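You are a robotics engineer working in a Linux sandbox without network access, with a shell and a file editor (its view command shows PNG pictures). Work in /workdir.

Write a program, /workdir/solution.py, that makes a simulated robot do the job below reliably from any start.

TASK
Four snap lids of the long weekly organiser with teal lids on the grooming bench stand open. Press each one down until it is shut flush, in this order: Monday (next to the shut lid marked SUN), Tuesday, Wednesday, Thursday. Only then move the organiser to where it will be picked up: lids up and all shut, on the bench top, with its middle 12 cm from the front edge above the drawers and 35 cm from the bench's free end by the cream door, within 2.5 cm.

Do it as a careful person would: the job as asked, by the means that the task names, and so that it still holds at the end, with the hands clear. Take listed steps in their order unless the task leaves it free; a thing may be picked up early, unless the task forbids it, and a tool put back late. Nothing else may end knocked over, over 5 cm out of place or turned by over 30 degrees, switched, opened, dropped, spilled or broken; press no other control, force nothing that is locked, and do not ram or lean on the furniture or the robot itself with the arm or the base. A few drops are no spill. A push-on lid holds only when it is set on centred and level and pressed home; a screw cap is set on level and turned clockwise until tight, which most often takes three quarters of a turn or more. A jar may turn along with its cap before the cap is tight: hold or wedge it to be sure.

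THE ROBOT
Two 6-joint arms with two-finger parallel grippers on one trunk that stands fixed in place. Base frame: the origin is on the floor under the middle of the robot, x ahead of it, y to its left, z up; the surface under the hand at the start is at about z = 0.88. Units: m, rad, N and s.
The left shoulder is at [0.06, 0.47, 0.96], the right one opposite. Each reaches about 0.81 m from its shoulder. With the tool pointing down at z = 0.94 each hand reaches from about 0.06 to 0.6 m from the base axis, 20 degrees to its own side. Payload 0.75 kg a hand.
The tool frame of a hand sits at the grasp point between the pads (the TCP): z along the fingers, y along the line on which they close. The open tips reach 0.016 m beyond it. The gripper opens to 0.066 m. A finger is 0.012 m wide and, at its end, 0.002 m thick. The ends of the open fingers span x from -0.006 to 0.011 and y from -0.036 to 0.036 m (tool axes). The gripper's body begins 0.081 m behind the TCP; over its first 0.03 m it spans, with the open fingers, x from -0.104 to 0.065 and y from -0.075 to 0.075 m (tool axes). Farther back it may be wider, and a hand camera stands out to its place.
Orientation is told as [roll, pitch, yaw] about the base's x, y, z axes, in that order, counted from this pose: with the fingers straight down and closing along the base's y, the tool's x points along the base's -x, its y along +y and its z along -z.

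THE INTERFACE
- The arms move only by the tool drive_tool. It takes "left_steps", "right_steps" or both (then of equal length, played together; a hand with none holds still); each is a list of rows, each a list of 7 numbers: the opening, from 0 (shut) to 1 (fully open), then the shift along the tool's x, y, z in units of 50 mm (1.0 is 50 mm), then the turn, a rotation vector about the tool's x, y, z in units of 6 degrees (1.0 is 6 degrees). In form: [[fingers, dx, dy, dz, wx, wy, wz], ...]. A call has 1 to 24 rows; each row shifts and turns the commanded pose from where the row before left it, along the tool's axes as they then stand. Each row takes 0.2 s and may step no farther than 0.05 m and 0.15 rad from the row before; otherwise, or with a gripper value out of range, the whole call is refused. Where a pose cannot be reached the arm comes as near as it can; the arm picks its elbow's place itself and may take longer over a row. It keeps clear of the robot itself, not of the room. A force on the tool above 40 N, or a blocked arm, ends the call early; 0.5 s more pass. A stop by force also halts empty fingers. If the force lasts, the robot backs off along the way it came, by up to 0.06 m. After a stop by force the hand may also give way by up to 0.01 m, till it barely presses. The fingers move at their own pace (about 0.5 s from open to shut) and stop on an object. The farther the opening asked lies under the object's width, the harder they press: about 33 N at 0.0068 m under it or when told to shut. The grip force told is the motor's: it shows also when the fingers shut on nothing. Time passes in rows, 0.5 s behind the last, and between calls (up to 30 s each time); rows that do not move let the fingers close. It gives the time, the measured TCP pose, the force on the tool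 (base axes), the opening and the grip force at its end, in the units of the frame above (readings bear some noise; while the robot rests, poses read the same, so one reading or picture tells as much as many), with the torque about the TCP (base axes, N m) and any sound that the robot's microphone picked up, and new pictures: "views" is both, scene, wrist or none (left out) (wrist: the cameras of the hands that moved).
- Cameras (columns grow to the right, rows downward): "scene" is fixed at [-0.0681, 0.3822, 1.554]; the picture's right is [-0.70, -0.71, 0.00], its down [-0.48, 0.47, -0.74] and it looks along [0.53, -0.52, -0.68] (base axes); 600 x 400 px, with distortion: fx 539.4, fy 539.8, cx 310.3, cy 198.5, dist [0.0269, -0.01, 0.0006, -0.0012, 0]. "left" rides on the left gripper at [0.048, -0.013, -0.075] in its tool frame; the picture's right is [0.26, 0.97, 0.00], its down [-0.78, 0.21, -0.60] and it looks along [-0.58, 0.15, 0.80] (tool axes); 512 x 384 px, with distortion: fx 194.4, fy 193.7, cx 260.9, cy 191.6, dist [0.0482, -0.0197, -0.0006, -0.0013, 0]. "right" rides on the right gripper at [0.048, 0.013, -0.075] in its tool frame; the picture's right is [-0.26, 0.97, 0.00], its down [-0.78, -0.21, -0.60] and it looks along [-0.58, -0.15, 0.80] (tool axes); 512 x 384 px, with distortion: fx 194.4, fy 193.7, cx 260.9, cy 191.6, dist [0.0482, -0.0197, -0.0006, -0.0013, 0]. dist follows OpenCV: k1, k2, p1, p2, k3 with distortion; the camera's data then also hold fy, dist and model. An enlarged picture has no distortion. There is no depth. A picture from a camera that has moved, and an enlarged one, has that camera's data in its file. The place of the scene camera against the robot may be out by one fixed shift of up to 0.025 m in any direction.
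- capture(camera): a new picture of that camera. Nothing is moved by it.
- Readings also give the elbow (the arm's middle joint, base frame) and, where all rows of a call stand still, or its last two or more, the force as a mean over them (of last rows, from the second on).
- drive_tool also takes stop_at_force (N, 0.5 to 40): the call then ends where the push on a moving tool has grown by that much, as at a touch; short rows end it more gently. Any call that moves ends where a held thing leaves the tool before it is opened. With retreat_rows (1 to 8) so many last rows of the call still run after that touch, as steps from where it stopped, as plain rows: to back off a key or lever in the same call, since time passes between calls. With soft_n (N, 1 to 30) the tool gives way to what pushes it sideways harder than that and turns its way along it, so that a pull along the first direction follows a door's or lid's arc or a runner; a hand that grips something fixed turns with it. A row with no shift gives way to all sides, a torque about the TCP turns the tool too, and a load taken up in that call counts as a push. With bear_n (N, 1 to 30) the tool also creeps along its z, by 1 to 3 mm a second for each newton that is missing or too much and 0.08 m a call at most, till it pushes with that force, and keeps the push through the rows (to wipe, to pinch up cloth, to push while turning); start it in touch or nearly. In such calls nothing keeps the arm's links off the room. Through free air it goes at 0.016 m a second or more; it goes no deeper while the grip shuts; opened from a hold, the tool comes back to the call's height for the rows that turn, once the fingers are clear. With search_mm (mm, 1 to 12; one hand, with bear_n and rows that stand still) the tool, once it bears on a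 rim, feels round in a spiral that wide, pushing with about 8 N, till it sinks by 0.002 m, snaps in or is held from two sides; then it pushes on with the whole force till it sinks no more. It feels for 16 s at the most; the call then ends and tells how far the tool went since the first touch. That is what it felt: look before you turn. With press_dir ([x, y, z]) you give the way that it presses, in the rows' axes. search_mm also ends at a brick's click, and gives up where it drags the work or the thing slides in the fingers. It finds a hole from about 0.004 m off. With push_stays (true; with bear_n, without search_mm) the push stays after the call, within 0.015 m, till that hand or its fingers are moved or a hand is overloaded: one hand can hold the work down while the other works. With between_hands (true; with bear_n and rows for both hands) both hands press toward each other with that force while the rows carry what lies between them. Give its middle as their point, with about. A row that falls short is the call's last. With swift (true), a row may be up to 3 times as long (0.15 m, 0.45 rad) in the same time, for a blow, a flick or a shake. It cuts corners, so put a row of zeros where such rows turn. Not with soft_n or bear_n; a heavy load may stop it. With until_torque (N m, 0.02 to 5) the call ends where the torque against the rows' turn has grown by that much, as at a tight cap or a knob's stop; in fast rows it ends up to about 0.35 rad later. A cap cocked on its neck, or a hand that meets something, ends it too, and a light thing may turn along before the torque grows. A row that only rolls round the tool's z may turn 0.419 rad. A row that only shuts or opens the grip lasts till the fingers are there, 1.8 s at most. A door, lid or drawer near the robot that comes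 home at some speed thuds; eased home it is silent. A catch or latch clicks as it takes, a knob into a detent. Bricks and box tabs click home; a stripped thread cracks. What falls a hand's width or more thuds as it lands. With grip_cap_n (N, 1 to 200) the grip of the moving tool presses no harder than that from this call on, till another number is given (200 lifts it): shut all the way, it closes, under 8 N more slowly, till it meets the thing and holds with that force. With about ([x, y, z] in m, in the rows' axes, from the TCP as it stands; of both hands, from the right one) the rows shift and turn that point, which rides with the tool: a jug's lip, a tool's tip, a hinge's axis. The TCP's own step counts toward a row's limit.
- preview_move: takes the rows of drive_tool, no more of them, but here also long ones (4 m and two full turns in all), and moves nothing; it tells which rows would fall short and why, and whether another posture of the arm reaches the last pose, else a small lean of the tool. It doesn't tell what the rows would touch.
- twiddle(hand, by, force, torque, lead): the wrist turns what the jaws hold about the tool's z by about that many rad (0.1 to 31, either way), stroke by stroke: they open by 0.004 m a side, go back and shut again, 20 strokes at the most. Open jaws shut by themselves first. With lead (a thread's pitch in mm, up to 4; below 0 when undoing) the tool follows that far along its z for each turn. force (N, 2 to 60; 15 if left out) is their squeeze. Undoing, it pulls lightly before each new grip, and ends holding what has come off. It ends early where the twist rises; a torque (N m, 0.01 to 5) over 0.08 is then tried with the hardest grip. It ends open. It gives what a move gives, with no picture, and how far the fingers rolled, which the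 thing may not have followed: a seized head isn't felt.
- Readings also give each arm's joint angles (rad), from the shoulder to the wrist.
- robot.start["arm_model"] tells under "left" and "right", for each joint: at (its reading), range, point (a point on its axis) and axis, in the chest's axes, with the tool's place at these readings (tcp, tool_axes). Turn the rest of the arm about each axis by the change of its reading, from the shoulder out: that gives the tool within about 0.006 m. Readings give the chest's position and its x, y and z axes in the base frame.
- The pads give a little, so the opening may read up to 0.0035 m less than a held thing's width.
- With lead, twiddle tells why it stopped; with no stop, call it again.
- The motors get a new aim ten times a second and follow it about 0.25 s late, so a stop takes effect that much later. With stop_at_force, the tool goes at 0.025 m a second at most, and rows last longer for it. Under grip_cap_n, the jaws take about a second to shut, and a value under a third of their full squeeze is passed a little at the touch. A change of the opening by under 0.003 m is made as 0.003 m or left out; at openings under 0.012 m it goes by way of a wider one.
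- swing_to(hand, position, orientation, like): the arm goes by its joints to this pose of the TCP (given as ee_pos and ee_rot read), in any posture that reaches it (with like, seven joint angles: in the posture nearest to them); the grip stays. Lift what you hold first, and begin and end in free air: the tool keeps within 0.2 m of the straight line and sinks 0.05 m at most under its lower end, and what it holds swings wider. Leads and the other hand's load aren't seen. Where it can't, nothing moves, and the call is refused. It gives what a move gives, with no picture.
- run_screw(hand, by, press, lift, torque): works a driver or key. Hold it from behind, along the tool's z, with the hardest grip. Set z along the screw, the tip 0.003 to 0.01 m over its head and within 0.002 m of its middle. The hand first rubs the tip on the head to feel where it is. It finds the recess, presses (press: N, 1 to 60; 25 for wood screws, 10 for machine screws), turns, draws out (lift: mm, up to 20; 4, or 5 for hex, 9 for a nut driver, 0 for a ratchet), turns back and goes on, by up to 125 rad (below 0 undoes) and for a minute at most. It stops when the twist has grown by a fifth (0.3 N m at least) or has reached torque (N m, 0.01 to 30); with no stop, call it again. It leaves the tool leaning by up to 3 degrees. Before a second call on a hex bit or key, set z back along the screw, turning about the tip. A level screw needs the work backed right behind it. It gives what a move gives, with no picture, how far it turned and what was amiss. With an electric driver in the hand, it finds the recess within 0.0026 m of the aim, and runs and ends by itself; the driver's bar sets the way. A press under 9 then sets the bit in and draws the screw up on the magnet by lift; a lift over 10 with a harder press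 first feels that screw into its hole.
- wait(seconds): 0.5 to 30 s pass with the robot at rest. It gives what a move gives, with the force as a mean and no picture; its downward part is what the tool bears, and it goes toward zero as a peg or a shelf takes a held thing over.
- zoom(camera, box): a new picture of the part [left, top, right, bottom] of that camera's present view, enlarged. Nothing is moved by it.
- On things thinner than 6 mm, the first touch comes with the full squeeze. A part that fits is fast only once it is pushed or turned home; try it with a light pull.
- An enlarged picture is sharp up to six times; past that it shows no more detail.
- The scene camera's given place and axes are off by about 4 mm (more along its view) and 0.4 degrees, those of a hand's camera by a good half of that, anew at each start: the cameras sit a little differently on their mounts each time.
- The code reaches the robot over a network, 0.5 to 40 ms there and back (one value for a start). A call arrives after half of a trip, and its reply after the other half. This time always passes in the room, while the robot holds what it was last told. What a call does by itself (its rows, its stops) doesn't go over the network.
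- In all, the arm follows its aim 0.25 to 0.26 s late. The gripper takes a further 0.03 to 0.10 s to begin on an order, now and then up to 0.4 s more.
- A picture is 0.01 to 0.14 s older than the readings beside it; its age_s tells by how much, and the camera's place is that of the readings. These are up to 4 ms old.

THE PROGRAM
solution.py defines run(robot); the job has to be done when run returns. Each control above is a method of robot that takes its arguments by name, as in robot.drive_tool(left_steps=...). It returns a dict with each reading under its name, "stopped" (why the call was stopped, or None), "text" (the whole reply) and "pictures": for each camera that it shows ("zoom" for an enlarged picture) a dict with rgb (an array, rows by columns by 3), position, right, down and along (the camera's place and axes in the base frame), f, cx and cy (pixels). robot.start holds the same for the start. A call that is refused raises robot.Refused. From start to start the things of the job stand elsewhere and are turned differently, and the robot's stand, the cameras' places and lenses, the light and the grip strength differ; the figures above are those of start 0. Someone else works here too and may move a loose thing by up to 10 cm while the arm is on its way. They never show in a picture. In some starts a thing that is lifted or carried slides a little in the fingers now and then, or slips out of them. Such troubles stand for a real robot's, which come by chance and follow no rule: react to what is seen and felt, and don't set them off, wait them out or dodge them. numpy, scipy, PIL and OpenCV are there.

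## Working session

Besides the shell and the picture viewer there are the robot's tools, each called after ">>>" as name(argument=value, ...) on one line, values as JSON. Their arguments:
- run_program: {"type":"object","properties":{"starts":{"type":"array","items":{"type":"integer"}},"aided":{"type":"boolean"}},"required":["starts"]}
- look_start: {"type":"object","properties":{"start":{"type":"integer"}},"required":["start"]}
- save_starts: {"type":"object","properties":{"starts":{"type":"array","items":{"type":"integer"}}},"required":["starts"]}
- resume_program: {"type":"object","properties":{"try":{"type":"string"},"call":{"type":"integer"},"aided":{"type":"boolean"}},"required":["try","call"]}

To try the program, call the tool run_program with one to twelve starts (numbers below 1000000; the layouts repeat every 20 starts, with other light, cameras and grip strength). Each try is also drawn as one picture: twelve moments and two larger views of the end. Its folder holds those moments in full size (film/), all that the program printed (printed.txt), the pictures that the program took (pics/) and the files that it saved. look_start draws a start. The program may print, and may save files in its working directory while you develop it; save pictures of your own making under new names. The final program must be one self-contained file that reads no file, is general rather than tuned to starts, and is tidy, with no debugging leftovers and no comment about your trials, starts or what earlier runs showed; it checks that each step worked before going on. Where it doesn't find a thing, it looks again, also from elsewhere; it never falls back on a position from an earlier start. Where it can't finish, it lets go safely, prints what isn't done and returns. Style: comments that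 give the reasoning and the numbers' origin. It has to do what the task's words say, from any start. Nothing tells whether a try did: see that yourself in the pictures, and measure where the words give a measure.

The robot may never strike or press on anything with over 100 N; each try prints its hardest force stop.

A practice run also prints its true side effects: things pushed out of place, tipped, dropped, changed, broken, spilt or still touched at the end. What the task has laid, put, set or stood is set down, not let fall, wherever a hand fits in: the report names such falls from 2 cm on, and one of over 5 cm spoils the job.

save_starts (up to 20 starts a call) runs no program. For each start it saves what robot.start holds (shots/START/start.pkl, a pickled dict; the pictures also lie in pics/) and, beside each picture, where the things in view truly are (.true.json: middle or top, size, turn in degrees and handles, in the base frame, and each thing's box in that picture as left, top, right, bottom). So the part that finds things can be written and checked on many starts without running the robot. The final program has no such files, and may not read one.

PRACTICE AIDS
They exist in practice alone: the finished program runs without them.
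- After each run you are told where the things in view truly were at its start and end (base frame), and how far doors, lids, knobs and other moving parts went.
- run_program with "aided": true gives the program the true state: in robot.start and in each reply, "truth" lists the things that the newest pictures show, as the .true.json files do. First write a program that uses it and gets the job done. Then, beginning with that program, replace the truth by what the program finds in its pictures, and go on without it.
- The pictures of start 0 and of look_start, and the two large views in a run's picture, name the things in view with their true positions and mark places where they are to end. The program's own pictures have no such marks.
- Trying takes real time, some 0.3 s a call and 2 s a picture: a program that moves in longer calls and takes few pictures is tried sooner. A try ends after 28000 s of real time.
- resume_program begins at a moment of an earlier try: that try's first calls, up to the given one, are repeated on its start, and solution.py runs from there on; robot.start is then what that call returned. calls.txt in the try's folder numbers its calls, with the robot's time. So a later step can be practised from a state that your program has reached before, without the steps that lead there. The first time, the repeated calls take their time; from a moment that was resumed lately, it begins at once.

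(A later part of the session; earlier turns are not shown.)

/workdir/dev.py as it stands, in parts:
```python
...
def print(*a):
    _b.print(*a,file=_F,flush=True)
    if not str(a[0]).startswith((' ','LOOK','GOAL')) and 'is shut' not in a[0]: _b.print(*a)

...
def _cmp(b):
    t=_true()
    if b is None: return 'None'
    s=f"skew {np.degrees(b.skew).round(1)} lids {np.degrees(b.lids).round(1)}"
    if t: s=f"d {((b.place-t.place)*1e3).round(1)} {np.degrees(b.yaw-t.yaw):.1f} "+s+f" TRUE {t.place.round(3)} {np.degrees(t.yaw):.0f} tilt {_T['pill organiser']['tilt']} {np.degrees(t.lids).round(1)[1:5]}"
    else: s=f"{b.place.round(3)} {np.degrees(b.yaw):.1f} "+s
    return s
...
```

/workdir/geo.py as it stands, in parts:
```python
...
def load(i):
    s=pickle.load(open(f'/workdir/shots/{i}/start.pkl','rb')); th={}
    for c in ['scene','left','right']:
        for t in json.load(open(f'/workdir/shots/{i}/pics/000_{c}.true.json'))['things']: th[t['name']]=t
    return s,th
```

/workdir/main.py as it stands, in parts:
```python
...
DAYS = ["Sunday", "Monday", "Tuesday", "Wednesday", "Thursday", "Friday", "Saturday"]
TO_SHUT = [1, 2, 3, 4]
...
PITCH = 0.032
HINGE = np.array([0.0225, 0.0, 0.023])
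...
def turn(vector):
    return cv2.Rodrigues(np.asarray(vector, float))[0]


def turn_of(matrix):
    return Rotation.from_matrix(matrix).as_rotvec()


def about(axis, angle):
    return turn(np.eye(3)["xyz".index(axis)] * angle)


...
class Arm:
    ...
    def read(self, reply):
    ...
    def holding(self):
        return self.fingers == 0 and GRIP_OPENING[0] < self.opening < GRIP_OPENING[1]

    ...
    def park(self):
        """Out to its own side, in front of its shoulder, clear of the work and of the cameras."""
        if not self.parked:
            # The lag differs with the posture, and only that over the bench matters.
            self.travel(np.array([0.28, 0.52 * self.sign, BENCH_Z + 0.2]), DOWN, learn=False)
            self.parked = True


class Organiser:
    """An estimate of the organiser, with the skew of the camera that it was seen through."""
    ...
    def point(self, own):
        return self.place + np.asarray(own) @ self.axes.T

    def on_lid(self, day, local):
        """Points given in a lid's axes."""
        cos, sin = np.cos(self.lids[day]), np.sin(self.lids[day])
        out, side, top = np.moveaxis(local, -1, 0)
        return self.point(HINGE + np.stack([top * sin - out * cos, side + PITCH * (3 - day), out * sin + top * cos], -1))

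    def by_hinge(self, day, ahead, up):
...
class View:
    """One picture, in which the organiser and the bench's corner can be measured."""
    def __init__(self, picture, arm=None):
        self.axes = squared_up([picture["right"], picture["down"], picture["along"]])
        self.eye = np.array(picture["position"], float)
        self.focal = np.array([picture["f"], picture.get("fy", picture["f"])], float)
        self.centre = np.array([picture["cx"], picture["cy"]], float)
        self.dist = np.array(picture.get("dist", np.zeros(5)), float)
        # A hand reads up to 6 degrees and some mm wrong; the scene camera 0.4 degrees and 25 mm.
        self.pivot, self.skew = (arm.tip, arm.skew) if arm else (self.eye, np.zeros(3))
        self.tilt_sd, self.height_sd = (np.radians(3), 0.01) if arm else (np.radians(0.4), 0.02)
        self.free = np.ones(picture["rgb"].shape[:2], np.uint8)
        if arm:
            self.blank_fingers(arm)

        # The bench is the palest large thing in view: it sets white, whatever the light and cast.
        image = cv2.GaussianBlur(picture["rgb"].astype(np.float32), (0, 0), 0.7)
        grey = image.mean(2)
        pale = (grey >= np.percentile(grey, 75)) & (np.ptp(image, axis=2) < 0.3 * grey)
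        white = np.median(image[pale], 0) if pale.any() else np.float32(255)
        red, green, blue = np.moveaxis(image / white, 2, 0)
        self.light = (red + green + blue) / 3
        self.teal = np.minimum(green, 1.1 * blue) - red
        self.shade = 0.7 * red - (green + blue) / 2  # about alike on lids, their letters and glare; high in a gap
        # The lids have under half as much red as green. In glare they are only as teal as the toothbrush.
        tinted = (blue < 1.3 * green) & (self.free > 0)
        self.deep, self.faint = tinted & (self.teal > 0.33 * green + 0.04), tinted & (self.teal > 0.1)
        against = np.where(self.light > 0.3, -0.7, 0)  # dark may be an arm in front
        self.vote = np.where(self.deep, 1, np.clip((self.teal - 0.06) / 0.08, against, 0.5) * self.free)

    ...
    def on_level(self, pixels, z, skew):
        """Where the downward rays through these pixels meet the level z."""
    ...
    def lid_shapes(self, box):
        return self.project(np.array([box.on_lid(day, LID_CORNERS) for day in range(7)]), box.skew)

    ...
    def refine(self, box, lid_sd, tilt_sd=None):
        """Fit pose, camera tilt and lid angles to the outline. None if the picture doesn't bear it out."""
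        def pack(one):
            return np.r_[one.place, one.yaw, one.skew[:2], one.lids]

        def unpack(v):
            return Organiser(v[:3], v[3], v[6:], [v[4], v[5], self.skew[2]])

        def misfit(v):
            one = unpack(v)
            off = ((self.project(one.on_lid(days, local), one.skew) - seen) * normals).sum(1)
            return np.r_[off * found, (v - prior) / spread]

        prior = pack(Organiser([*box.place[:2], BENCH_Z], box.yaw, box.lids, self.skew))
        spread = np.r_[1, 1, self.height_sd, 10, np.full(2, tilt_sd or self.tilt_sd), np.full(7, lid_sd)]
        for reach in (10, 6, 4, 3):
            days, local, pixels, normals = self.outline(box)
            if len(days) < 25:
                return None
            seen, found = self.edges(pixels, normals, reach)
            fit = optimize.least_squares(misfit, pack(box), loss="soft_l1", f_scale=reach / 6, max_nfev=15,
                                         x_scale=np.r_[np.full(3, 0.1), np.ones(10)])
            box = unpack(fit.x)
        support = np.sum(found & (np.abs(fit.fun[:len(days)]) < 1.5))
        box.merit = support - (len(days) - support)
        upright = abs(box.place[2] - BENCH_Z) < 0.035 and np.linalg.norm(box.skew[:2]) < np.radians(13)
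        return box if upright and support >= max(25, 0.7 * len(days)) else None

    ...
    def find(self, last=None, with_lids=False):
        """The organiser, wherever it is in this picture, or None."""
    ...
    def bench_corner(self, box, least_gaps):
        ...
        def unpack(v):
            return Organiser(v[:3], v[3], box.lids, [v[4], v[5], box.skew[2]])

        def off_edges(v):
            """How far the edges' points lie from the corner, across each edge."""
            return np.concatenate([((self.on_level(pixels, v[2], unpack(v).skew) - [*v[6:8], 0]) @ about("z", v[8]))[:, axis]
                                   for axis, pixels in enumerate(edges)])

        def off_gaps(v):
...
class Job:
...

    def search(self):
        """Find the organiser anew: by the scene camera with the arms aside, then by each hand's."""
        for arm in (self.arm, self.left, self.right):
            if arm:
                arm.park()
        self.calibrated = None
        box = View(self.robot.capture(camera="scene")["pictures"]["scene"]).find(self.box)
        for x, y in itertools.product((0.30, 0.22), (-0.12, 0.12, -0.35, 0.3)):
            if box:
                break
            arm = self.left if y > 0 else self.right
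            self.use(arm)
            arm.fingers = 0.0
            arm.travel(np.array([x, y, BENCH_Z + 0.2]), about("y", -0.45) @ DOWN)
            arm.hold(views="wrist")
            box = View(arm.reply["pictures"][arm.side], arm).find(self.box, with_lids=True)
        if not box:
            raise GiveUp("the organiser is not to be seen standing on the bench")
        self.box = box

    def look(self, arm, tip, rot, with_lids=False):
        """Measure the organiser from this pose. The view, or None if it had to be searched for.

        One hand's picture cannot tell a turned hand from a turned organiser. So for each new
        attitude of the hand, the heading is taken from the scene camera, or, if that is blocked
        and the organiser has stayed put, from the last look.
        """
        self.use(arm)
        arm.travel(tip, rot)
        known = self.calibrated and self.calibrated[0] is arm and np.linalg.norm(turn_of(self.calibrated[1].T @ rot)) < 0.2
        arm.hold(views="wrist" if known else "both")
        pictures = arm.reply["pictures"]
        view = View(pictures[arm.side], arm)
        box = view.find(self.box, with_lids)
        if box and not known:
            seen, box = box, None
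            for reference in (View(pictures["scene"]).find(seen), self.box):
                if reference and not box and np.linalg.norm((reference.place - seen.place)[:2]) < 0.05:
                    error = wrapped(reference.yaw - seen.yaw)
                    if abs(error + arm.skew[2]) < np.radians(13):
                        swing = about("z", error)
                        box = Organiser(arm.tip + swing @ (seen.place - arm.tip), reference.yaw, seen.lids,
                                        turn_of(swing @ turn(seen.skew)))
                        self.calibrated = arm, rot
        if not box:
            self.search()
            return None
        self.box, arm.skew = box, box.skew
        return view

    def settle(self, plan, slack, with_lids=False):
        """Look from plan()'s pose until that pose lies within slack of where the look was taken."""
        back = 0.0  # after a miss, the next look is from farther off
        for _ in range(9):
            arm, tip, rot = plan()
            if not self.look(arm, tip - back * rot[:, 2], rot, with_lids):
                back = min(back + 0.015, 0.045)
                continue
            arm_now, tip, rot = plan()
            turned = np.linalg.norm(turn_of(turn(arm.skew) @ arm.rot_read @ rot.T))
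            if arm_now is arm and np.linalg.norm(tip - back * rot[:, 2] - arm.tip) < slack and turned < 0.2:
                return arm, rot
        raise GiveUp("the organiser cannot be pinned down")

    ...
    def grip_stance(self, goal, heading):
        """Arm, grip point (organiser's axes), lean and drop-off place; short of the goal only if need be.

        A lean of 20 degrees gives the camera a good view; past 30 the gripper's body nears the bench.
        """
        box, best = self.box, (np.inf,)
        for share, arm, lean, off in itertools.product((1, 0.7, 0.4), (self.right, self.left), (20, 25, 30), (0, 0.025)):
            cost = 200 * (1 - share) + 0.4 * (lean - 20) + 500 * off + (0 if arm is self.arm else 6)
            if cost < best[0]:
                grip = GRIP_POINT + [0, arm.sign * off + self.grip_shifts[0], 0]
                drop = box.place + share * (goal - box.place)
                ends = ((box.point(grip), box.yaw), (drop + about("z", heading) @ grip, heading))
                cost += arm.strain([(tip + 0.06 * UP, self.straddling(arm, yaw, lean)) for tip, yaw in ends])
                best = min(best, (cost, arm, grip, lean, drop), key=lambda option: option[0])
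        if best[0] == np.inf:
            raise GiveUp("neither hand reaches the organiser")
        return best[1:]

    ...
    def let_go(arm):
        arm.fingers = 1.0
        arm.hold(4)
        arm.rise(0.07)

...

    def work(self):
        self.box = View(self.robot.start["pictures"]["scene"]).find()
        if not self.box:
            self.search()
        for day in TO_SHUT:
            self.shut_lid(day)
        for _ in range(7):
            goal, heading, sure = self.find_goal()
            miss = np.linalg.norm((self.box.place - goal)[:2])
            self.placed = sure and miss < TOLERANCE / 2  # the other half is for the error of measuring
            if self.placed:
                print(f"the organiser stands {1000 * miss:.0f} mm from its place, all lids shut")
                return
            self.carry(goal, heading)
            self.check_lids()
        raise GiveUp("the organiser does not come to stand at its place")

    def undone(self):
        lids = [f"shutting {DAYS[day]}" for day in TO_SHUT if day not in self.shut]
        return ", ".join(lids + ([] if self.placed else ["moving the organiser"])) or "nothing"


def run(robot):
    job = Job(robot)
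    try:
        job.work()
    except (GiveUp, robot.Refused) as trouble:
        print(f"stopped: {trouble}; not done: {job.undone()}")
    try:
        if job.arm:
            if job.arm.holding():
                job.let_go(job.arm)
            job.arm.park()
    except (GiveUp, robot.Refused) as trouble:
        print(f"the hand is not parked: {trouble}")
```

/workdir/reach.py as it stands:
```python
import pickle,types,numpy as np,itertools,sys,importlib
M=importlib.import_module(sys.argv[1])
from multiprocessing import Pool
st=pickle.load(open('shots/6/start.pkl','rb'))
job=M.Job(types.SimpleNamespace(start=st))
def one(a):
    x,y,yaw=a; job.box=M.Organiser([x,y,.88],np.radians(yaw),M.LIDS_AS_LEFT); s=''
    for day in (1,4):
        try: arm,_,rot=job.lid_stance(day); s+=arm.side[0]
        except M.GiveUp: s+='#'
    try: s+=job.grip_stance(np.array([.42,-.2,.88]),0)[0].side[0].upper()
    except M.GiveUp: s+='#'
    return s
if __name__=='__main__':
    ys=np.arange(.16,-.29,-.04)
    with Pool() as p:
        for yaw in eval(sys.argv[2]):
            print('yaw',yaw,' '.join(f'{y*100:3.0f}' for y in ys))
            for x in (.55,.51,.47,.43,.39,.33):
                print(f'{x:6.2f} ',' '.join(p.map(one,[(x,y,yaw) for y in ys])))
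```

```bash
cd /workdir && export OMP_NUM_THREADS=1 && python - <<'E'
import pickle
DS=pickle.load(open('ds.pkl','rb'))
for i in range(274,284): d=DS[i]; print(i,d['path'],d['kind'],d['true'][0],d['true'][1])
E
grep -n "LOOK" runs/012_start19/dev.txt | cut -c1-170 | tail -8; python ev.py main lid,survey,hover true,stale
```

```text
274 runs/012_start19/pics/058_right.png lid [ 0.391 -0.01   0.88 ] 0.03490658503988659
275 runs/012_start19/pics/058_scene.png scene [ 0.391 -0.01   0.88 ] 0.03490658503988659
276 runs/012_start19/pics/060_right.png near [ 0.391 -0.01   0.88 ] 0.03490658503988659
277 runs/012_start19/pics/070_right.png lid [ 0.395 -0.012  0.88 ] 0.03490658503988659
278 runs/012_start19/pics/075_right.png survey [ 0.395 -0.012  0.88 ] 0.03490658503988659
279 runs/012_start19/pics/075_scene.png scene [ 0.395 -0.012  0.88 ] 0.03490658503988659
280 runs/012_start19/pics/085_right.png survey [ 0.395 -0.012  0.88 ] 0.03490658503988659
281 runs/012_start19/pics/085_scene.png scene [ 0.395 -0.012  0.88 ] 0.03490658503988659
282 runs/012_start19/pics/087_right.png survey [ 0.395 -0.012  0.88 ] 0.03490658503988659
283 runs/012_start19/pics/089_right.png hover [ 0.395 -0.012  0.88 ] 0.03490658503988659
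65:LOOK r t74.2 lean 30 d [-1.2  5.7  0.2] 0.5 skew [-0.5 -0.9 -1.5] lids [ 0.   0.1  0.4  0.3  0.2  0.2 -0.1] TRUE [ 0.395 -0.012  0.88 ] 2 tilt 0 [-0. -0. -0. -0.] 
69:LOOK r t89.5 lean 45 d [16.  -2.9  3.9] 0.4 skew [-0.6 -0.9  0. ] lids [ 0.   0.1  0.4  0.4  0.2  0.2 -0.1] TRUE [ 0.395 -0.012  0.88 ] 2 tilt 0 [-0. -0. -0. -0.] SEAR
71:LOOK r t97.2 lean 45 d [-2.3  7.  -1.1] 0.4 skew [0.3 2.9 0.2] lids [ 0.   0.1  0.4  0.3  0.2  0.2 -0.1] TRUE [ 0.395 -0.012  0.88 ] 2 tilt 0 [-0. -0. -0. -0.] 
74:LOOK r t99.7 lean 45 d [9.6 7.6 0.5] 0.5 skew [-0.2 -0.9  0.2] lids [ 0.1  0.1  0.4  0.3  0.2  0.2 -0.1] TRUE [ 0.395 -0.012  0.88 ] 2 tilt 0 [-0. -0. -0. -0.] 
78:LOOK r t103.0 lean 20 d [ 0.5  5.2 -1.6] 0.1 skew [-0.2  1.5 -0.8] lids [ 0.1  0.1  0.4  0.3  0.3  0.2 -0.1] TRUE [ 0.395 -0.012  0.88 ] 2 tilt 0 [-0. -0. -0. -0.] 
80:LOOK r t104.7 lean 20 d [ 0.5  4.9 -1.4] 0.1 skew [-0.3  1.7 -0.8] lids [ 0.1  0.1  0.4  0.3  0.3  0.2 -0.1] TRUE [ 0.395 -0.012  0.88 ] 2 tilt 0 [-0. -0. -0. -0.] 
94:LOOK r t128.9 lean 30 d [-1.6  5.8  0.4] -0.2 skew [-0.6 -1.  -2.2] lids [ 0.1  0.1  0.6  0.5  0.4  0.2 -0.1] TRUE [ 0.375 -0.144  0.88 ] 1 tilt 0 [-0. -0. -0. -0.] 
96:LOOK r t137.0 lean 45 d [9.1 3.6 3.5] 0.0 skew [-0.5 -0.5  0.2] lids [ 0.1  0.1  0.6  0.5  0.4  0.2 -0.1] TRUE [ 0.375 -0.144  0.88 ] 1 tilt 0 [-0. -0. -0. -0.] 
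lid true {'ok': 265} sd [4.6 7.5 4.  1.1] t 0.47
lid stale {'ok': 264, 'none': 1} sd [4.6 7.5 4.  1.1] t 0.51
   none [782]
survey true {'ok': 144} sd [4.7 5.5 5.5 1.4] t 0.16
survey stale {'ok': 144} sd [4.8 5.5 5.5 1.4] t 0.16
hover true {'ok': 136, 'none': 2, 'WRONG': 3} sd [2.2 3.5 5.3 1. ] t 0.24
   WRONG 594 runs/015_start700/pics/177_left.png [ 2.5 30.4 13.5  0.5  0.   0.   0.   0.   0.   0.   0. ]
   WRONG 857 runs/017_start800/pics/138_left.png [ 2.5 28.6 12.7 -1.   0.   0.   0.   0.   0.   0.   0. ]
   WRONG 931 runs/017_start816/pics/079_right.png [  2.5 -30.2  -0.9   0.8   0.    0.    0.    0.    0.    0.    0. ]
   none [563, 567]
hover stale {'ok': 133, 'none': 4, 'WRONG': 4} sd [2.2 3.9 5.3 1. ] t 0.25
   WRONG 594 runs/015_start700/pics/177_left.png [ 2.5 30.4 13.5  0.5  0.   0.   0.   0.   0.   0.   0. ]
   WRONG 682 runs/015_start707/pics/091_right.png [ -0.5 -31.    1.8   0.5   0.    0.    0.    0.    0.    0.    0. ]
   WRONG 857 runs/017_start800/pics/138_left.png [ 2.5 28.6 12.7 -1.   0.   0.   0.   0.   0.   0.   0. ]
   WRONG 932 runs/017_start816/pics/084_right.png [ 10.4 -26.3  -0.7   1.    0.    0.    0.    0.    0.    0.    0. ]
   none [563, 565, 567, 780]
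```

```bash
cd /workdir && export OMP_NUM_THREADS=1 && cat > show2.py <<'E'
import pickle,sys,importlib,types,numpy as np,cv2,rep
from PIL import Image
M=importlib.import_module(sys.argv[1]); DS=pickle.load(open('ds.pkl','rb')); ims=[]
for i in eval(sys.argv[2]):
    d=DS[i]; arm=d['arm'] and types.SimpleNamespace(**d['arm']); p=rep.pic(d['path']); v=M.View(p,arm)
    t=M.Organiser(d['true'][0],d['true'][1],np.where(d['true'][2]<0.03,0,d['true'][2]),v.skew)
    b=v.find(t,d['kind']=='lid'); im=p['rgb'].copy()
    for o,c in ((t,(255,255,0)),(b,(255,0,0))):
        if o:
            for sh in v.lid_shapes(o): cv2.polylines(im,[cv2.convexHull(sh.astype(np.int32))],True,c)
    r=v.refine(t,0.003); print(i,d['path'],b and (b.place.round(3),b.merit),r and (r.place.round(3),r.merit),t.place)
    cv2.putText(im,str(i),(5,25),0,0.8,(255,0,0),2)
    ims.append(cv2.resize(im,(600,400)))
while len(ims)%3: ims.append(ims[0]*0)
Image.fromarray(np.vstack([np.hstack(ims[i:i+3]) for i in range(0,len(ims),3)])).save('v.png')
E
python show2.py main '[279,437,594,857,682,932]'
```

```text
279 runs/012_start19/pics/075_scene.png (array([0.416, 0.098, 0.877]), np.int64(51)) (array([0.413, 0.007, 0.866]), np.int64(38)) [ 0.395 -0.012  0.88 ]
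437 runs/014_start209/pics/067_scene.png (array([ 0.456, -0.126,  0.853]), np.int64(44)) None [ 0.429 -0.169  0.88 ]
594 runs/015_start700/pics/177_left.png (array([ 0.367, -0.028,  0.893]), np.int64(108)) (array([ 0.37 , -0.07 ,  0.895]), np.int64(88)) [ 0.365 -0.058  0.88 ]
857 runs/017_start800/pics/138_left.png (array([ 0.375, -0.043,  0.893]), np.int64(115)) (array([ 0.374, -0.084,  0.893]), np.int64(95)) [ 0.372 -0.072  0.88 ]
682 runs/015_start707/pics/091_right.png (array([ 0.461, -0.02 ,  0.882]), np.int64(77)) (array([0.459, 0.008, 0.88 ]), np.int64(84)) [0.462 0.011 0.88 ]
932 runs/017_start816/pics/084_right.png (array([ 0.503, -0.184,  0.878]), np.int64(125)) (array([ 0.503, -0.184,  0.878]), np.int64(125)) [ 0.508 -0.181  0.88 ]
```

View /workdir/v.png

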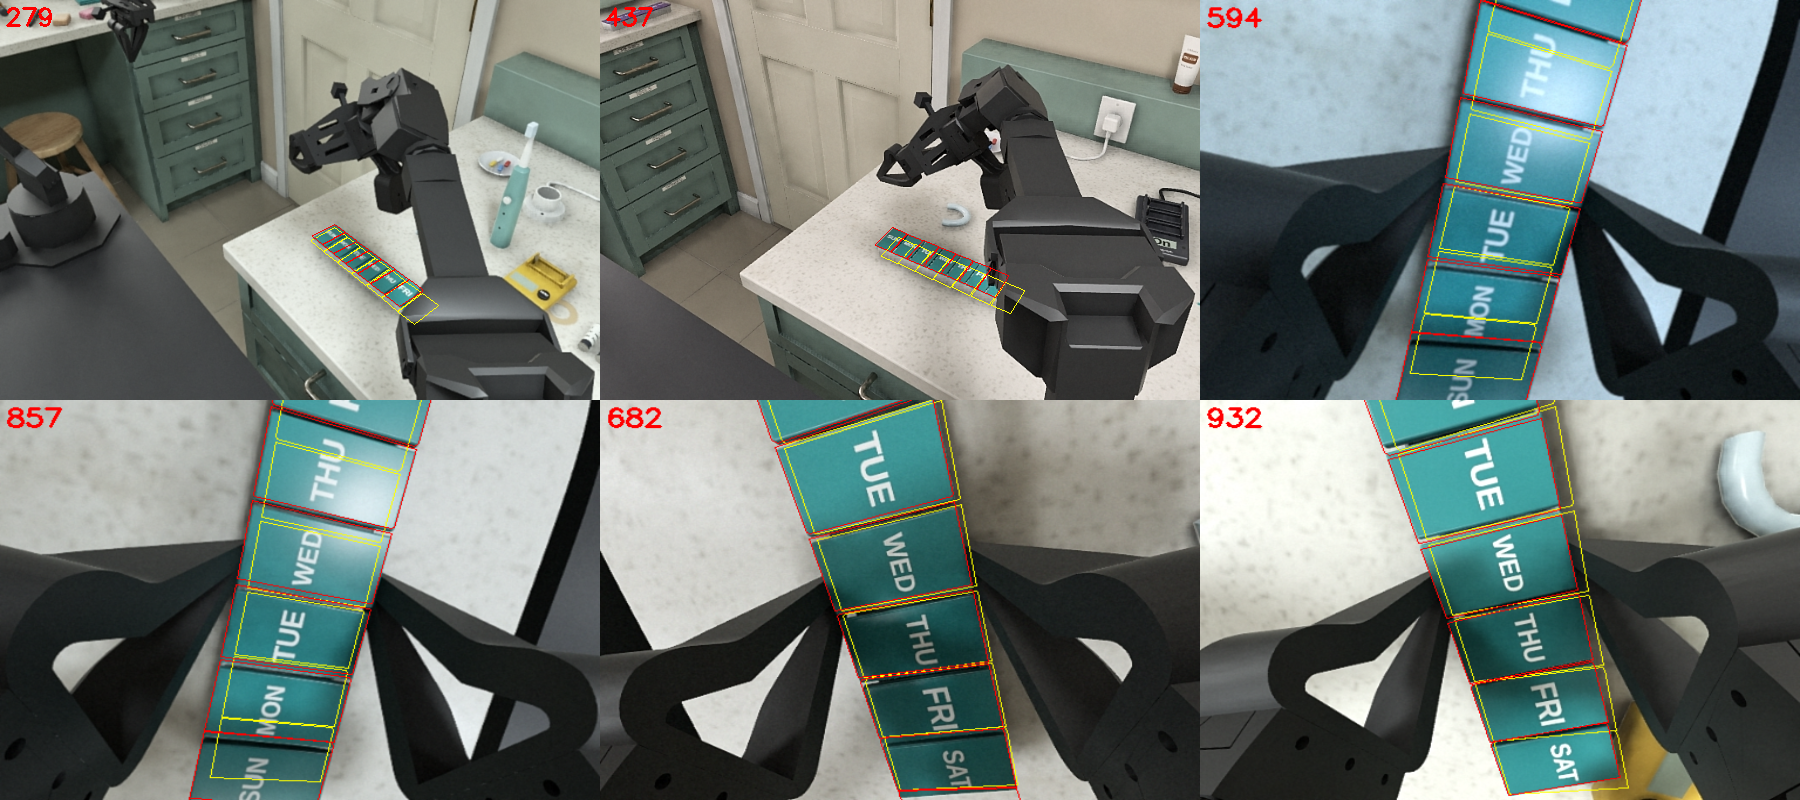

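```bash
cd /workdir && export OMP_NUM_THREADS=1 && python - <<'E'
s=open('main.py').read()
a="np.linalg.norm(box.skew[:2]) < np.radians(13)"
assert s.count(a)==1
s=s.replace(a,"np.linalg.norm(box.skew[:2]) < 4.5 * self.tilt_sd")
open('main.py','w').write(s)
E
python ev.py main first,scene none,true; python rp3.py main '01[4-7]_*' '[(0,0)]' | head -20
```

```text
first none {'ok': 101} sd [8.2 7.2 5.7 0.4] t 0.47
first true {'ok': 101} sd [8.3 7.2 5.8 0.4] t 0.48
scene none {'none': 49, 'ok': 134, 'WRONG': 1} sd [11.4 10.4 12.   0.4] t 0.27
   WRONG 437 runs/014_start209/pics/067_scene.png [ 26.8  43.1 -26.7  -0.1   0.    0.    0.    0.    0.    0.    0. ]
   none [101, 117, 121, 143, 152, 172, 184, 204, 231, 236, 254, 257, 261, 263, 275, 279, 289, 386, 424, 445, 447, 461, 472, 521, 524, 596, 598, 601, 608, 610, 627, 653, 678, 692, 694, 701, 703, 732, 767, 796]
scene true {'none': 49, 'ok': 134, 'WRONG': 1} sd [11.4 10.4 12.   0.4] t 0.30
   WRONG 437 runs/014_start209/pics/067_scene.png [ 26.8  43.1 -26.7  -0.1   0.    0.    0.    0.    0.    0.    0. ]
   none [101, 117, 121, 143, 152, 172, 184, 204, 231, 236, 254, 257, 261, 263, 275, 279, 289, 386, 424, 445, 447, 461, 472, 521, 524, 596, 598, 601, 608, 610, 627, 653, 678, 692, 694, 701, 703, 732, 767, 796]
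108
(0, 0) fail 25 mean [ 0.9 -1.7 -1.3 -0.7 -2.3  0.5] sd [1.9 1.5 0.9 1.1 4.8 0.5] max [12.5  7.3  3.6  3.3 13.7  2.2]
014_start108/pics/083_right.png [12. -2.]
014_start108/pics/085_right.png [nan nan]
014_start209/pics/069_right.png [-6. -1.]
015_start700/pics/146_right.png [nan nan]
015_start700/pics/148_right.png [nan nan]
015_start700/pics/150_right.png [nan nan]
015_start700/pics/152_right.png [nan nan]
015_start700/pics/157_right.png [nan nan]
015_start703/pics/119_right.png [nan nan]
015_start703/pics/125_right.png [nan nan]
015_start703/pics/130_right.png [-1.  7.]
015_start703/pics/132_right.png [nan nan]
015_start703/pics/137_right.png [nan nan]
015_start703/pics/139_right.png [nan nan]
015_start711/pics/095_right.png [nan nan]
015_start711/pics/097_right.png [nan nan]
015_start711/pics/101_right.png [nan nan]
017_start800/pics/092_right.png [nan nan]
```

>>> save_starts(starts=[1080,1081,1082,1083,1084,1085,1086,1087,1088,1089,1090,1091,1092,1093,1094,1095,1096,1097,1098,1099])

```text
shots/1080: start.pkl, pics/000_scene.true.json, pics/000_right.true.json, pics/000_left.true.json
shots/1081: start.pkl, pics/000_scene.true.json, pics/000_right.true.json, pics/000_left.true.json
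shots/1082: start.pkl, pics/000_scene.true.json, pics/000_right.true.json, pics/000_left.true.json
shots/1083: start.pkl, pics/000_scene.true.json, pics/000_right.true.json, pics/000_left.true.json
shots/1084: start.pkl, pics/000_scene.true.json, pics/000_right.true.json, pics/000_left.true.json
shots/1085: start.pkl, pics/000_scene.true.json, pics/000_right.true.json, pics/000_left.true.json
shots/1086: start.pkl, pics/000_scene.true.json, pics/000_right.true.json, pics/000_left.true.json
shots/1087: start.pkl, pics/000_scene.true.json, pics/000_right.true.json, pics/000_left.true.json
shots/1088: start.pkl, pics/000_scene.true.json, pics/000_right.true.json, pics/000_left.true.json
shots/1089: start.pkl, pics/000_scene.true.json, pics/000_right.true.json, pics/000_left.true.json
shots/1090: start.pkl, pics/000_scene.true.json, pics/000_right.true.json, pics/000_left.true.json
shots/1091: start.pkl, pics/000_scene.true.json, pics/000_right.true.json, pics/000_left.true.json
shots/1092: start.pkl, pics/000_scene.true.json, pics/000_right.true.json, pics/000_left.true.json
shots/1093: start.pkl, pics/000_scene.true.json, pics/000_right.true.json, pics/000_left.true.json
shots/1094: start.pkl, pics/000_scene.true.json, pics/000_right.true.json, pics/000_left.true.json
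shots/1095: start.pkl, pics/000_scene.true.json, pics/000_right.true.json, pics/000_left.true.json
shots/1096: start.pkl, pics/000_scene.true.json, pics/000_right.true.json, pics/000_left.true.json
shots/1097: start.pkl, pics/000_scene.true.json, pics/000_right.true.json, pics/000_left.true.json
shots/1098: start.pkl, pics/000_scene.true.json, pics/000_right.true.json, pics/000_left.true.json
shots/1099: start.pkl, pics/000_scene.true.json, pics/000_right.true.json, pics/000_left.true.json
```

>>> save_starts(starts=[1100,1101,1102,1103,1104,1105,1106,1107,1108,1109,1110,1111,1112,1113,1114,1115,1116,1117,1118,1119])

```text
shots/1100: start.pkl, pics/000_scene.true.json, pics/000_right.true.json, pics/000_left.true.json
shots/1101: start.pkl, pics/000_scene.true.json, pics/000_right.true.json, pics/000_left.true.json
shots/1102: start.pkl, pics/000_scene.true.json, pics/000_right.true.json, pics/000_left.true.json
shots/1103: start.pkl, pics/000_scene.true.json, pics/000_right.true.json, pics/000_left.true.json
shots/1104: start.pkl, pics/000_scene.true.json, pics/000_right.true.json, pics/000_left.true.json
shots/1105: start.pkl, pics/000_scene.true.json, pics/000_right.true.json, pics/000_left.true.json
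shots/1106: start.pkl, pics/000_scene.true.json, pics/000_right.true.json, pics/000_left.true.json
shots/1107: start.pkl, pics/000_scene.true.json, pics/000_right.true.json, pics/000_left.true.json
shots/1108: start.pkl, pics/000_scene.true.json, pics/000_right.true.json, pics/000_left.true.json
shots/1109: start.pkl, pics/000_scene.true.json, pics/000_right.true.json, pics/000_left.true.json
shots/1110: start.pkl, pics/000_scene.true.json, pics/000_right.true.json, pics/000_left.true.json
shots/1111: start.pkl, pics/000_scene.true.json, pics/000_right.true.json, pics/000_left.true.json
shots/1112: start.pkl, pics/000_scene.true.json, pics/000_right.true.json, pics/000_left.true.json
shots/1113: start.pkl, pics/000_scene.true.json, pics/000_right.true.json, pics/000_left.true.json
shots/1114: start.pkl, pics/000_scene.true.json, pics/000_right.true.json, pics/000_left.true.json
shots/1115: start.pkl, pics/000_scene.true.json, pics/000_right.true.json, pics/000_left.true.json
shots/1116: start.pkl, pics/000_scene.true.json, pics/000_right.true.json, pics/000_left.true.json
shots/1117: start.pkl, pics/000_scene.true.json, pics/000_right.true.json, pics/000_left.true.json
shots/1118: start.pkl, pics/000_scene.true.json, pics/000_right.true.json, pics/000_left.true.json
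shots/1119: start.pkl, pics/000_scene.true.json, pics/000_right.true.json, pics/000_left.true.json
```

```bash
cd /workdir && export OMP_NUM_THREADS=1 && python mkds.py && sed -i 's/np.linalg.norm(box.skew\[:2\]) < 4.5 \* self.tilt_sd/np.linalg.norm(box.skew[:2]) < np.radians(13)/' main.py && sed 's/(np.radians(0.4), 0.02)/(np.radians(0.1), 0.02)/' main.py > ma.py && sed 's/(np.radians(0.4), 0.02)/(np.radians(0.1), 0.01)/' main.py > mb.py && for m in main ma mb; do python ev.py $m first,scene none; done
```

```text
Counter({'lid': 265, 'scene': 184, 'survey': 144, 'first': 141, 'hover': 141, 'near': 106})
first none {'ok': 141} sd [7.9 7.9 5.8 0.4] t 0.45
scene none {'none': 24, 'ok': 158, 'WRONG': 2} sd [13.4 10.5 13.4  0.4] t 0.29
   WRONG 319 runs/012_start19/pics/075_scene.png [ 20.6 109.7  -3.2  -4.1   0.    0.    0.    0.    0.    0.    0. ]
   WRONG 477 runs/014_start209/pics/067_scene.png [ 26.8  43.1 -26.7  -0.1   0.    0.    0.    0.    0.    0.    0. ]
   none [141, 157, 161, 183, 192, 212, 224, 244, 271, 315, 329, 426, 464, 485, 487, 501, 512, 741, 743, 772, 807, 836, 851, 862]
first none {'ok': 141} sd [7.4 7.6 5.4 0.3] t 0.49
scene none {'none': 25, 'ok': 158, 'WRONG': 1} sd [ 8.6  9.7 10.3  0.3] t 0.29
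   WRONG 477 runs/014_start209/pics/067_scene.png [ 33.3  38.4 -19.8   0.2   0.    0.    0.    0.    0.    0.    0. ]
   none [141, 157, 161, 183, 192, 212, 224, 244, 271, 315, 319, 329, 426, 464, 485, 487, 501, 512, 741, 743, 772, 807, 836, 851, 862]
first none {'ok': 141} sd [7.3 7.6 5.1 0.3] t 0.47
scene none {'none': 25, 'ok': 158, 'WRONG': 1} sd [8.2 8.8 9.  0.3] t 0.28
   WRONG 477 runs/014_start209/pics/067_scene.png [ 31.6  37.1 -17.9   0.2   0.    0.    0.    0.    0.    0.    0. ]
   none [141, 157, 161, 183, 192, 212, 224, 244, 271, 315, 319, 329, 426, 464, 485, 487, 501, 512, 741, 743, 772, 807, 836, 851, 862]
```

```bash
cd /workdir && export OMP_NUM_THREADS=1 && python - <<'E'
s=open('main.py').read()
def rep(a,b):
    global s
    assert s.count(a)==1,(s.count(a),a)
    s=s.replace(a,b)
rep('''        # A hand reads up to 6 degrees and some mm wrong; the scene camera 0.4 degrees and 25 mm.
''','''        # A hand reads up to 6 degrees and some mm wrong. The scene camera is up to 25 mm out, and
        # its own 0.4 degrees cannot be told from that, so its tilt is all but held.
''')
rep("(np.radians(0.4), 0.02)","(np.radians(0.1), 0.02)")
rep('''        return self.point(HINGE + np.stack([top * sin - out * cos, side + PITCH * (3 - day), out * sin + top * cos], -1))
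''','''        own = [top * sin - out * cos, side + PITCH * (3 - day), out * sin + top * cos]
        return self.point(HINGE + np.stack(own, -1))
''')
rep('''            return np.concatenate([((self.on_level(pixels, v[2], unpack(v).skew) - [*v[6:8], 0]) @ about("z", v[8]))[:, axis]
                                   for axis, pixels in enumerate(edges)])
''','''            front, end = (self.on_level(pixels, v[2], unpack(v).skew) - [*v[6:8], 0] for pixels in edges)
            return np.r_[front @ about("z", v[8])[:, 0], end @ about("z", v[8])[:, 1]]
''')
rep('''        known = self.calibrated and self.calibrated[0] is arm and np.linalg.norm(turn_of(self.calibrated[1].T @ rot)) < 0.2
''','''        known = self.calibrated and self.calibrated[0] is arm and angle_between(self.calibrated[1], rot) < 0.2
''')
rep('''            turned = np.linalg.norm(turn_of(turn(arm.skew) @ arm.rot_read @ rot.T))
''','''            turned = angle_between(turn(arm.skew) @ arm.rot_read, rot)
''')
rep('''def about(axis, angle):''','''def angle_between(rot, other):
    return np.linalg.norm(turn_of(rot.T @ other))


def about(axis, angle):''')
rep('''        A lean of 20 degrees gives the camera a good view; past 30 the gripper's body nears the bench.
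        """
        box, best = self.box, (np.inf,)
        for share, arm, lean, off in itertools.product((1, 0.7, 0.4), (self.right, self.left), (20, 25, 30), (0, 0.025)):
''','''        A lean of 20 degrees gives the camera a good view; past 30 the gripper's body nears the bench.
        A grip off the middle, toward the arm's own side, adds reach.
        """
        box, best = self.box, (np.inf,)
        for share, arm, lean, off in itertools.product((1, 0.7, 0.4), (self.right, self.left), (20, 25, 30),
                                                       (0, 0.025, 0.05, 0.065)):
''')
rep('''    def search(self):
        """Find the organiser anew: by the scene camera with the arms aside, then by each hand's."""
''','''    def search(self, by_scene=True):
        """Find the organiser anew: by the scene camera with the arms aside, then by each hand's."""
''')
rep('''        box = View(self.robot.capture(camera="scene")["pictures"]["scene"]).find(self.box)
''','''        box = by_scene and View(self.robot.capture(camera="scene")["pictures"]["scene"]).find(self.box)
''')
rep('''    def work(self):
        self.box = View(self.robot.start["pictures"]["scene"]).find()
        if not self.box:
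            self.search()
        for day in TO_SHUT:
''','''    def work(self, again):
        """Do what is left of the job; again starts from a new look, by other cameras than before."""
        if again:
            self.search(by_scene=False)
        else:
            self.box = View(self.robot.start["pictures"]["scene"]).find()
            if not self.box:
                self.search()
        for day in TO_SHUT:
''')
a=s.index("def run(robot):")
s=s[:a]+'''def run(robot):
    job = Job(robot)
    for again in (False, True):
        try:
            job.work(again)
            break
        except (GiveUp, robot.Refused) as trouble:
            print(f"stopped: {trouble}; not done: {job.undone()}")
        try:
            job.withdraw()
        except (GiveUp, robot.Refused) as trouble:
            print(f"the hand is not parked: {trouble}")
'''
open('main.py','w').write(s)
E
tail -50 main.py
```

```text
        arm.fingers = 1.0
        arm.hold(4)
        arm.rise(0.07)

    # ----- the whole job -----

    def check_lids(self):
        """Seen from the front, a lid that is not flush shows as a step in the row."""
        self.settle(lambda: self.lid_stance(3), 0.03, with_lids=True)
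        for day in np.flatnonzero(self.box.lids):
            self.shut_lid(day)

    def work(self, again):
        """Do what is left of the job; again starts from a new look, by other cameras than before."""
        if again:
            self.search(by_scene=False)
        else:
            self.box = View(self.robot.start["pictures"]["scene"]).find()
            if not self.box:
                self.search()
        for day in TO_SHUT:
            self.shut_lid(day)
        for _ in range(7):
            goal, heading, sure = self.find_goal()
            miss = np.linalg.norm((self.box.place - goal)[:2])
            self.placed = sure and miss < TOLERANCE / 2  # the other half is for the error of measuring
            if self.placed:
                print(f"the organiser stands {1000 * miss:.0f} mm from its place, all lids shut")
                return
            self.carry(goal, heading)
            self.check_lids()
        raise GiveUp("the organiser does not come to stand at its place")

    def undone(self):
        lids = [f"shutting {DAYS[day]}" for day in TO_SHUT if day not in self.shut]
        return ", ".join(lids + ([] if self.placed else ["moving the organiser"])) or "nothing"


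def run(robot):
    job = Job(robot)
    for again in (False, True):
        try:
            job.work(again)
            break
        except (GiveUp, robot.Refused) as trouble:
            print(f"stopped: {trouble}; not done: {job.undone()}")
        try:
            job.withdraw()
        except (GiveUp, robot.Refused) as trouble:
            print(f"the hand is not parked: {trouble}")
```

```bash
cd /workdir && export OMP_NUM_THREADS=1 && python - <<'E'
s=open('main.py').read()
a=s.index("    def undone(self):")
s=s[:a]+'''    def undone(self):
        lids = [f"shutting {DAYS[day]}" for day in TO_SHUT if day not in self.shut]
        return ", ".join(lids + ["moving the organiser"])

    def withdraw(self):
        """Let go of whatever is held and take the hand clear."""
        try:
            if self.arm:
                if self.arm.holding():
                    self.let_go(self.arm)
                self.arm.park()
        except (GiveUp, self.robot.Refused) as trouble:
            print(f"the hand is not parked: {trouble}")


def run(robot):
    job = Job(robot)
    for again in (False, True):
        try:
            job.work(again)
        except (GiveUp, robot.Refused) as trouble:
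            print(f"stopped: {trouble}; not done: {job.undone()}")
        job.withdraw()
        if job.placed:
            return
'''
open('main.py','w').write(s)
E
awk 'length>120{print FILENAME": "FNR": "length}' main.py; python -m pyflakes main.py 2>/dev/null; python reach.py main '(-30,0,30)' | head -70
cat > dev3.py <<'E'

# ---- dev: the scene camera sees nothing ----
_fd=View.find
def _fd2(s,*a,**k):
    return None if s.tilt_sd<0.01 else _fd(s,*a,**k)
View.find=_fd2
_se=Job.search
def _se2(s,*a,**k):
    print(' SEARCH begin'); _se(s,*a,**k); print(' SEARCH end',_cmp(s.box))
Job.search=_se2
E
cat main.py dev.py dev3.py > solution.py
```

```text
yaw -30  16  12   8   4  -0  -4  -8 -12 -16 -20 -24 -28
  0.55  ll# ll# llR llR llR llR lrR #rR rrR rrR rrR rrR
  0.51  llL llL llR llR llR lrR lrR lrR rrR rrR rrR rrR
  0.47  llL llL llR llR llR lrR lrR rrR rrR rrR rrR rrR
  0.43  llL llL llL llR llR lrR lrR rrR rrR rrR rrR rrR
  0.39  llL llL llL llL llL lrR lrR rrR rrR rrR rrR rrR
  0.33  llR llL llL llL llL lrL lrR rrR rrR rrR rrR rrR
yaw 0  16  12   8   4  -0  -4  -8 -12 -16 -20 -24 -28
  0.55  llL llL llL llL lrR lrR rrR rrR rrR rrR rrR rrR
  0.51  llL llL llL llR lrR lrR rrR rrR rrR rrR rrR rrR
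  0.47  llL llL llR llR lrR lrR lrR rrR rrR rrR rrR rrR
  0.43  llL llR llR llR lrR lrR lrR rrR rrR rrR rrR rrR
  0.39  llR llR llR llR lrR lrR rrR rrR rrR rrR rrR rrR
  0.33  llR llR llR llR lrR lrR rrR rrR rrR rrR rrR rrR
yaw 30  16  12   8   4  -0  -4  -8 -12 -16 -20 -24 -28
  0.55  llL llL llL lrL lr# rr# rr# rr# rr# rrR rrR rrR
  0.51  llL llL llL lrL lrL rr# rr# rrR rrR rrR rrR rrR
  0.47  llL llL llL lrL lrL lrR rrR rrR rrR rrR rrR rrR
  0.43  llL llL llL lrL lrR rrR rrR rrR rrR rrR rrR rrR
  0.39  llL llL llL lrR lrR rrR rrR rrR rrR rrR rrR rrR
  0.33  llL llR llR lrR lrR rrR rrR rrR rrR rrR rrR rrR
```

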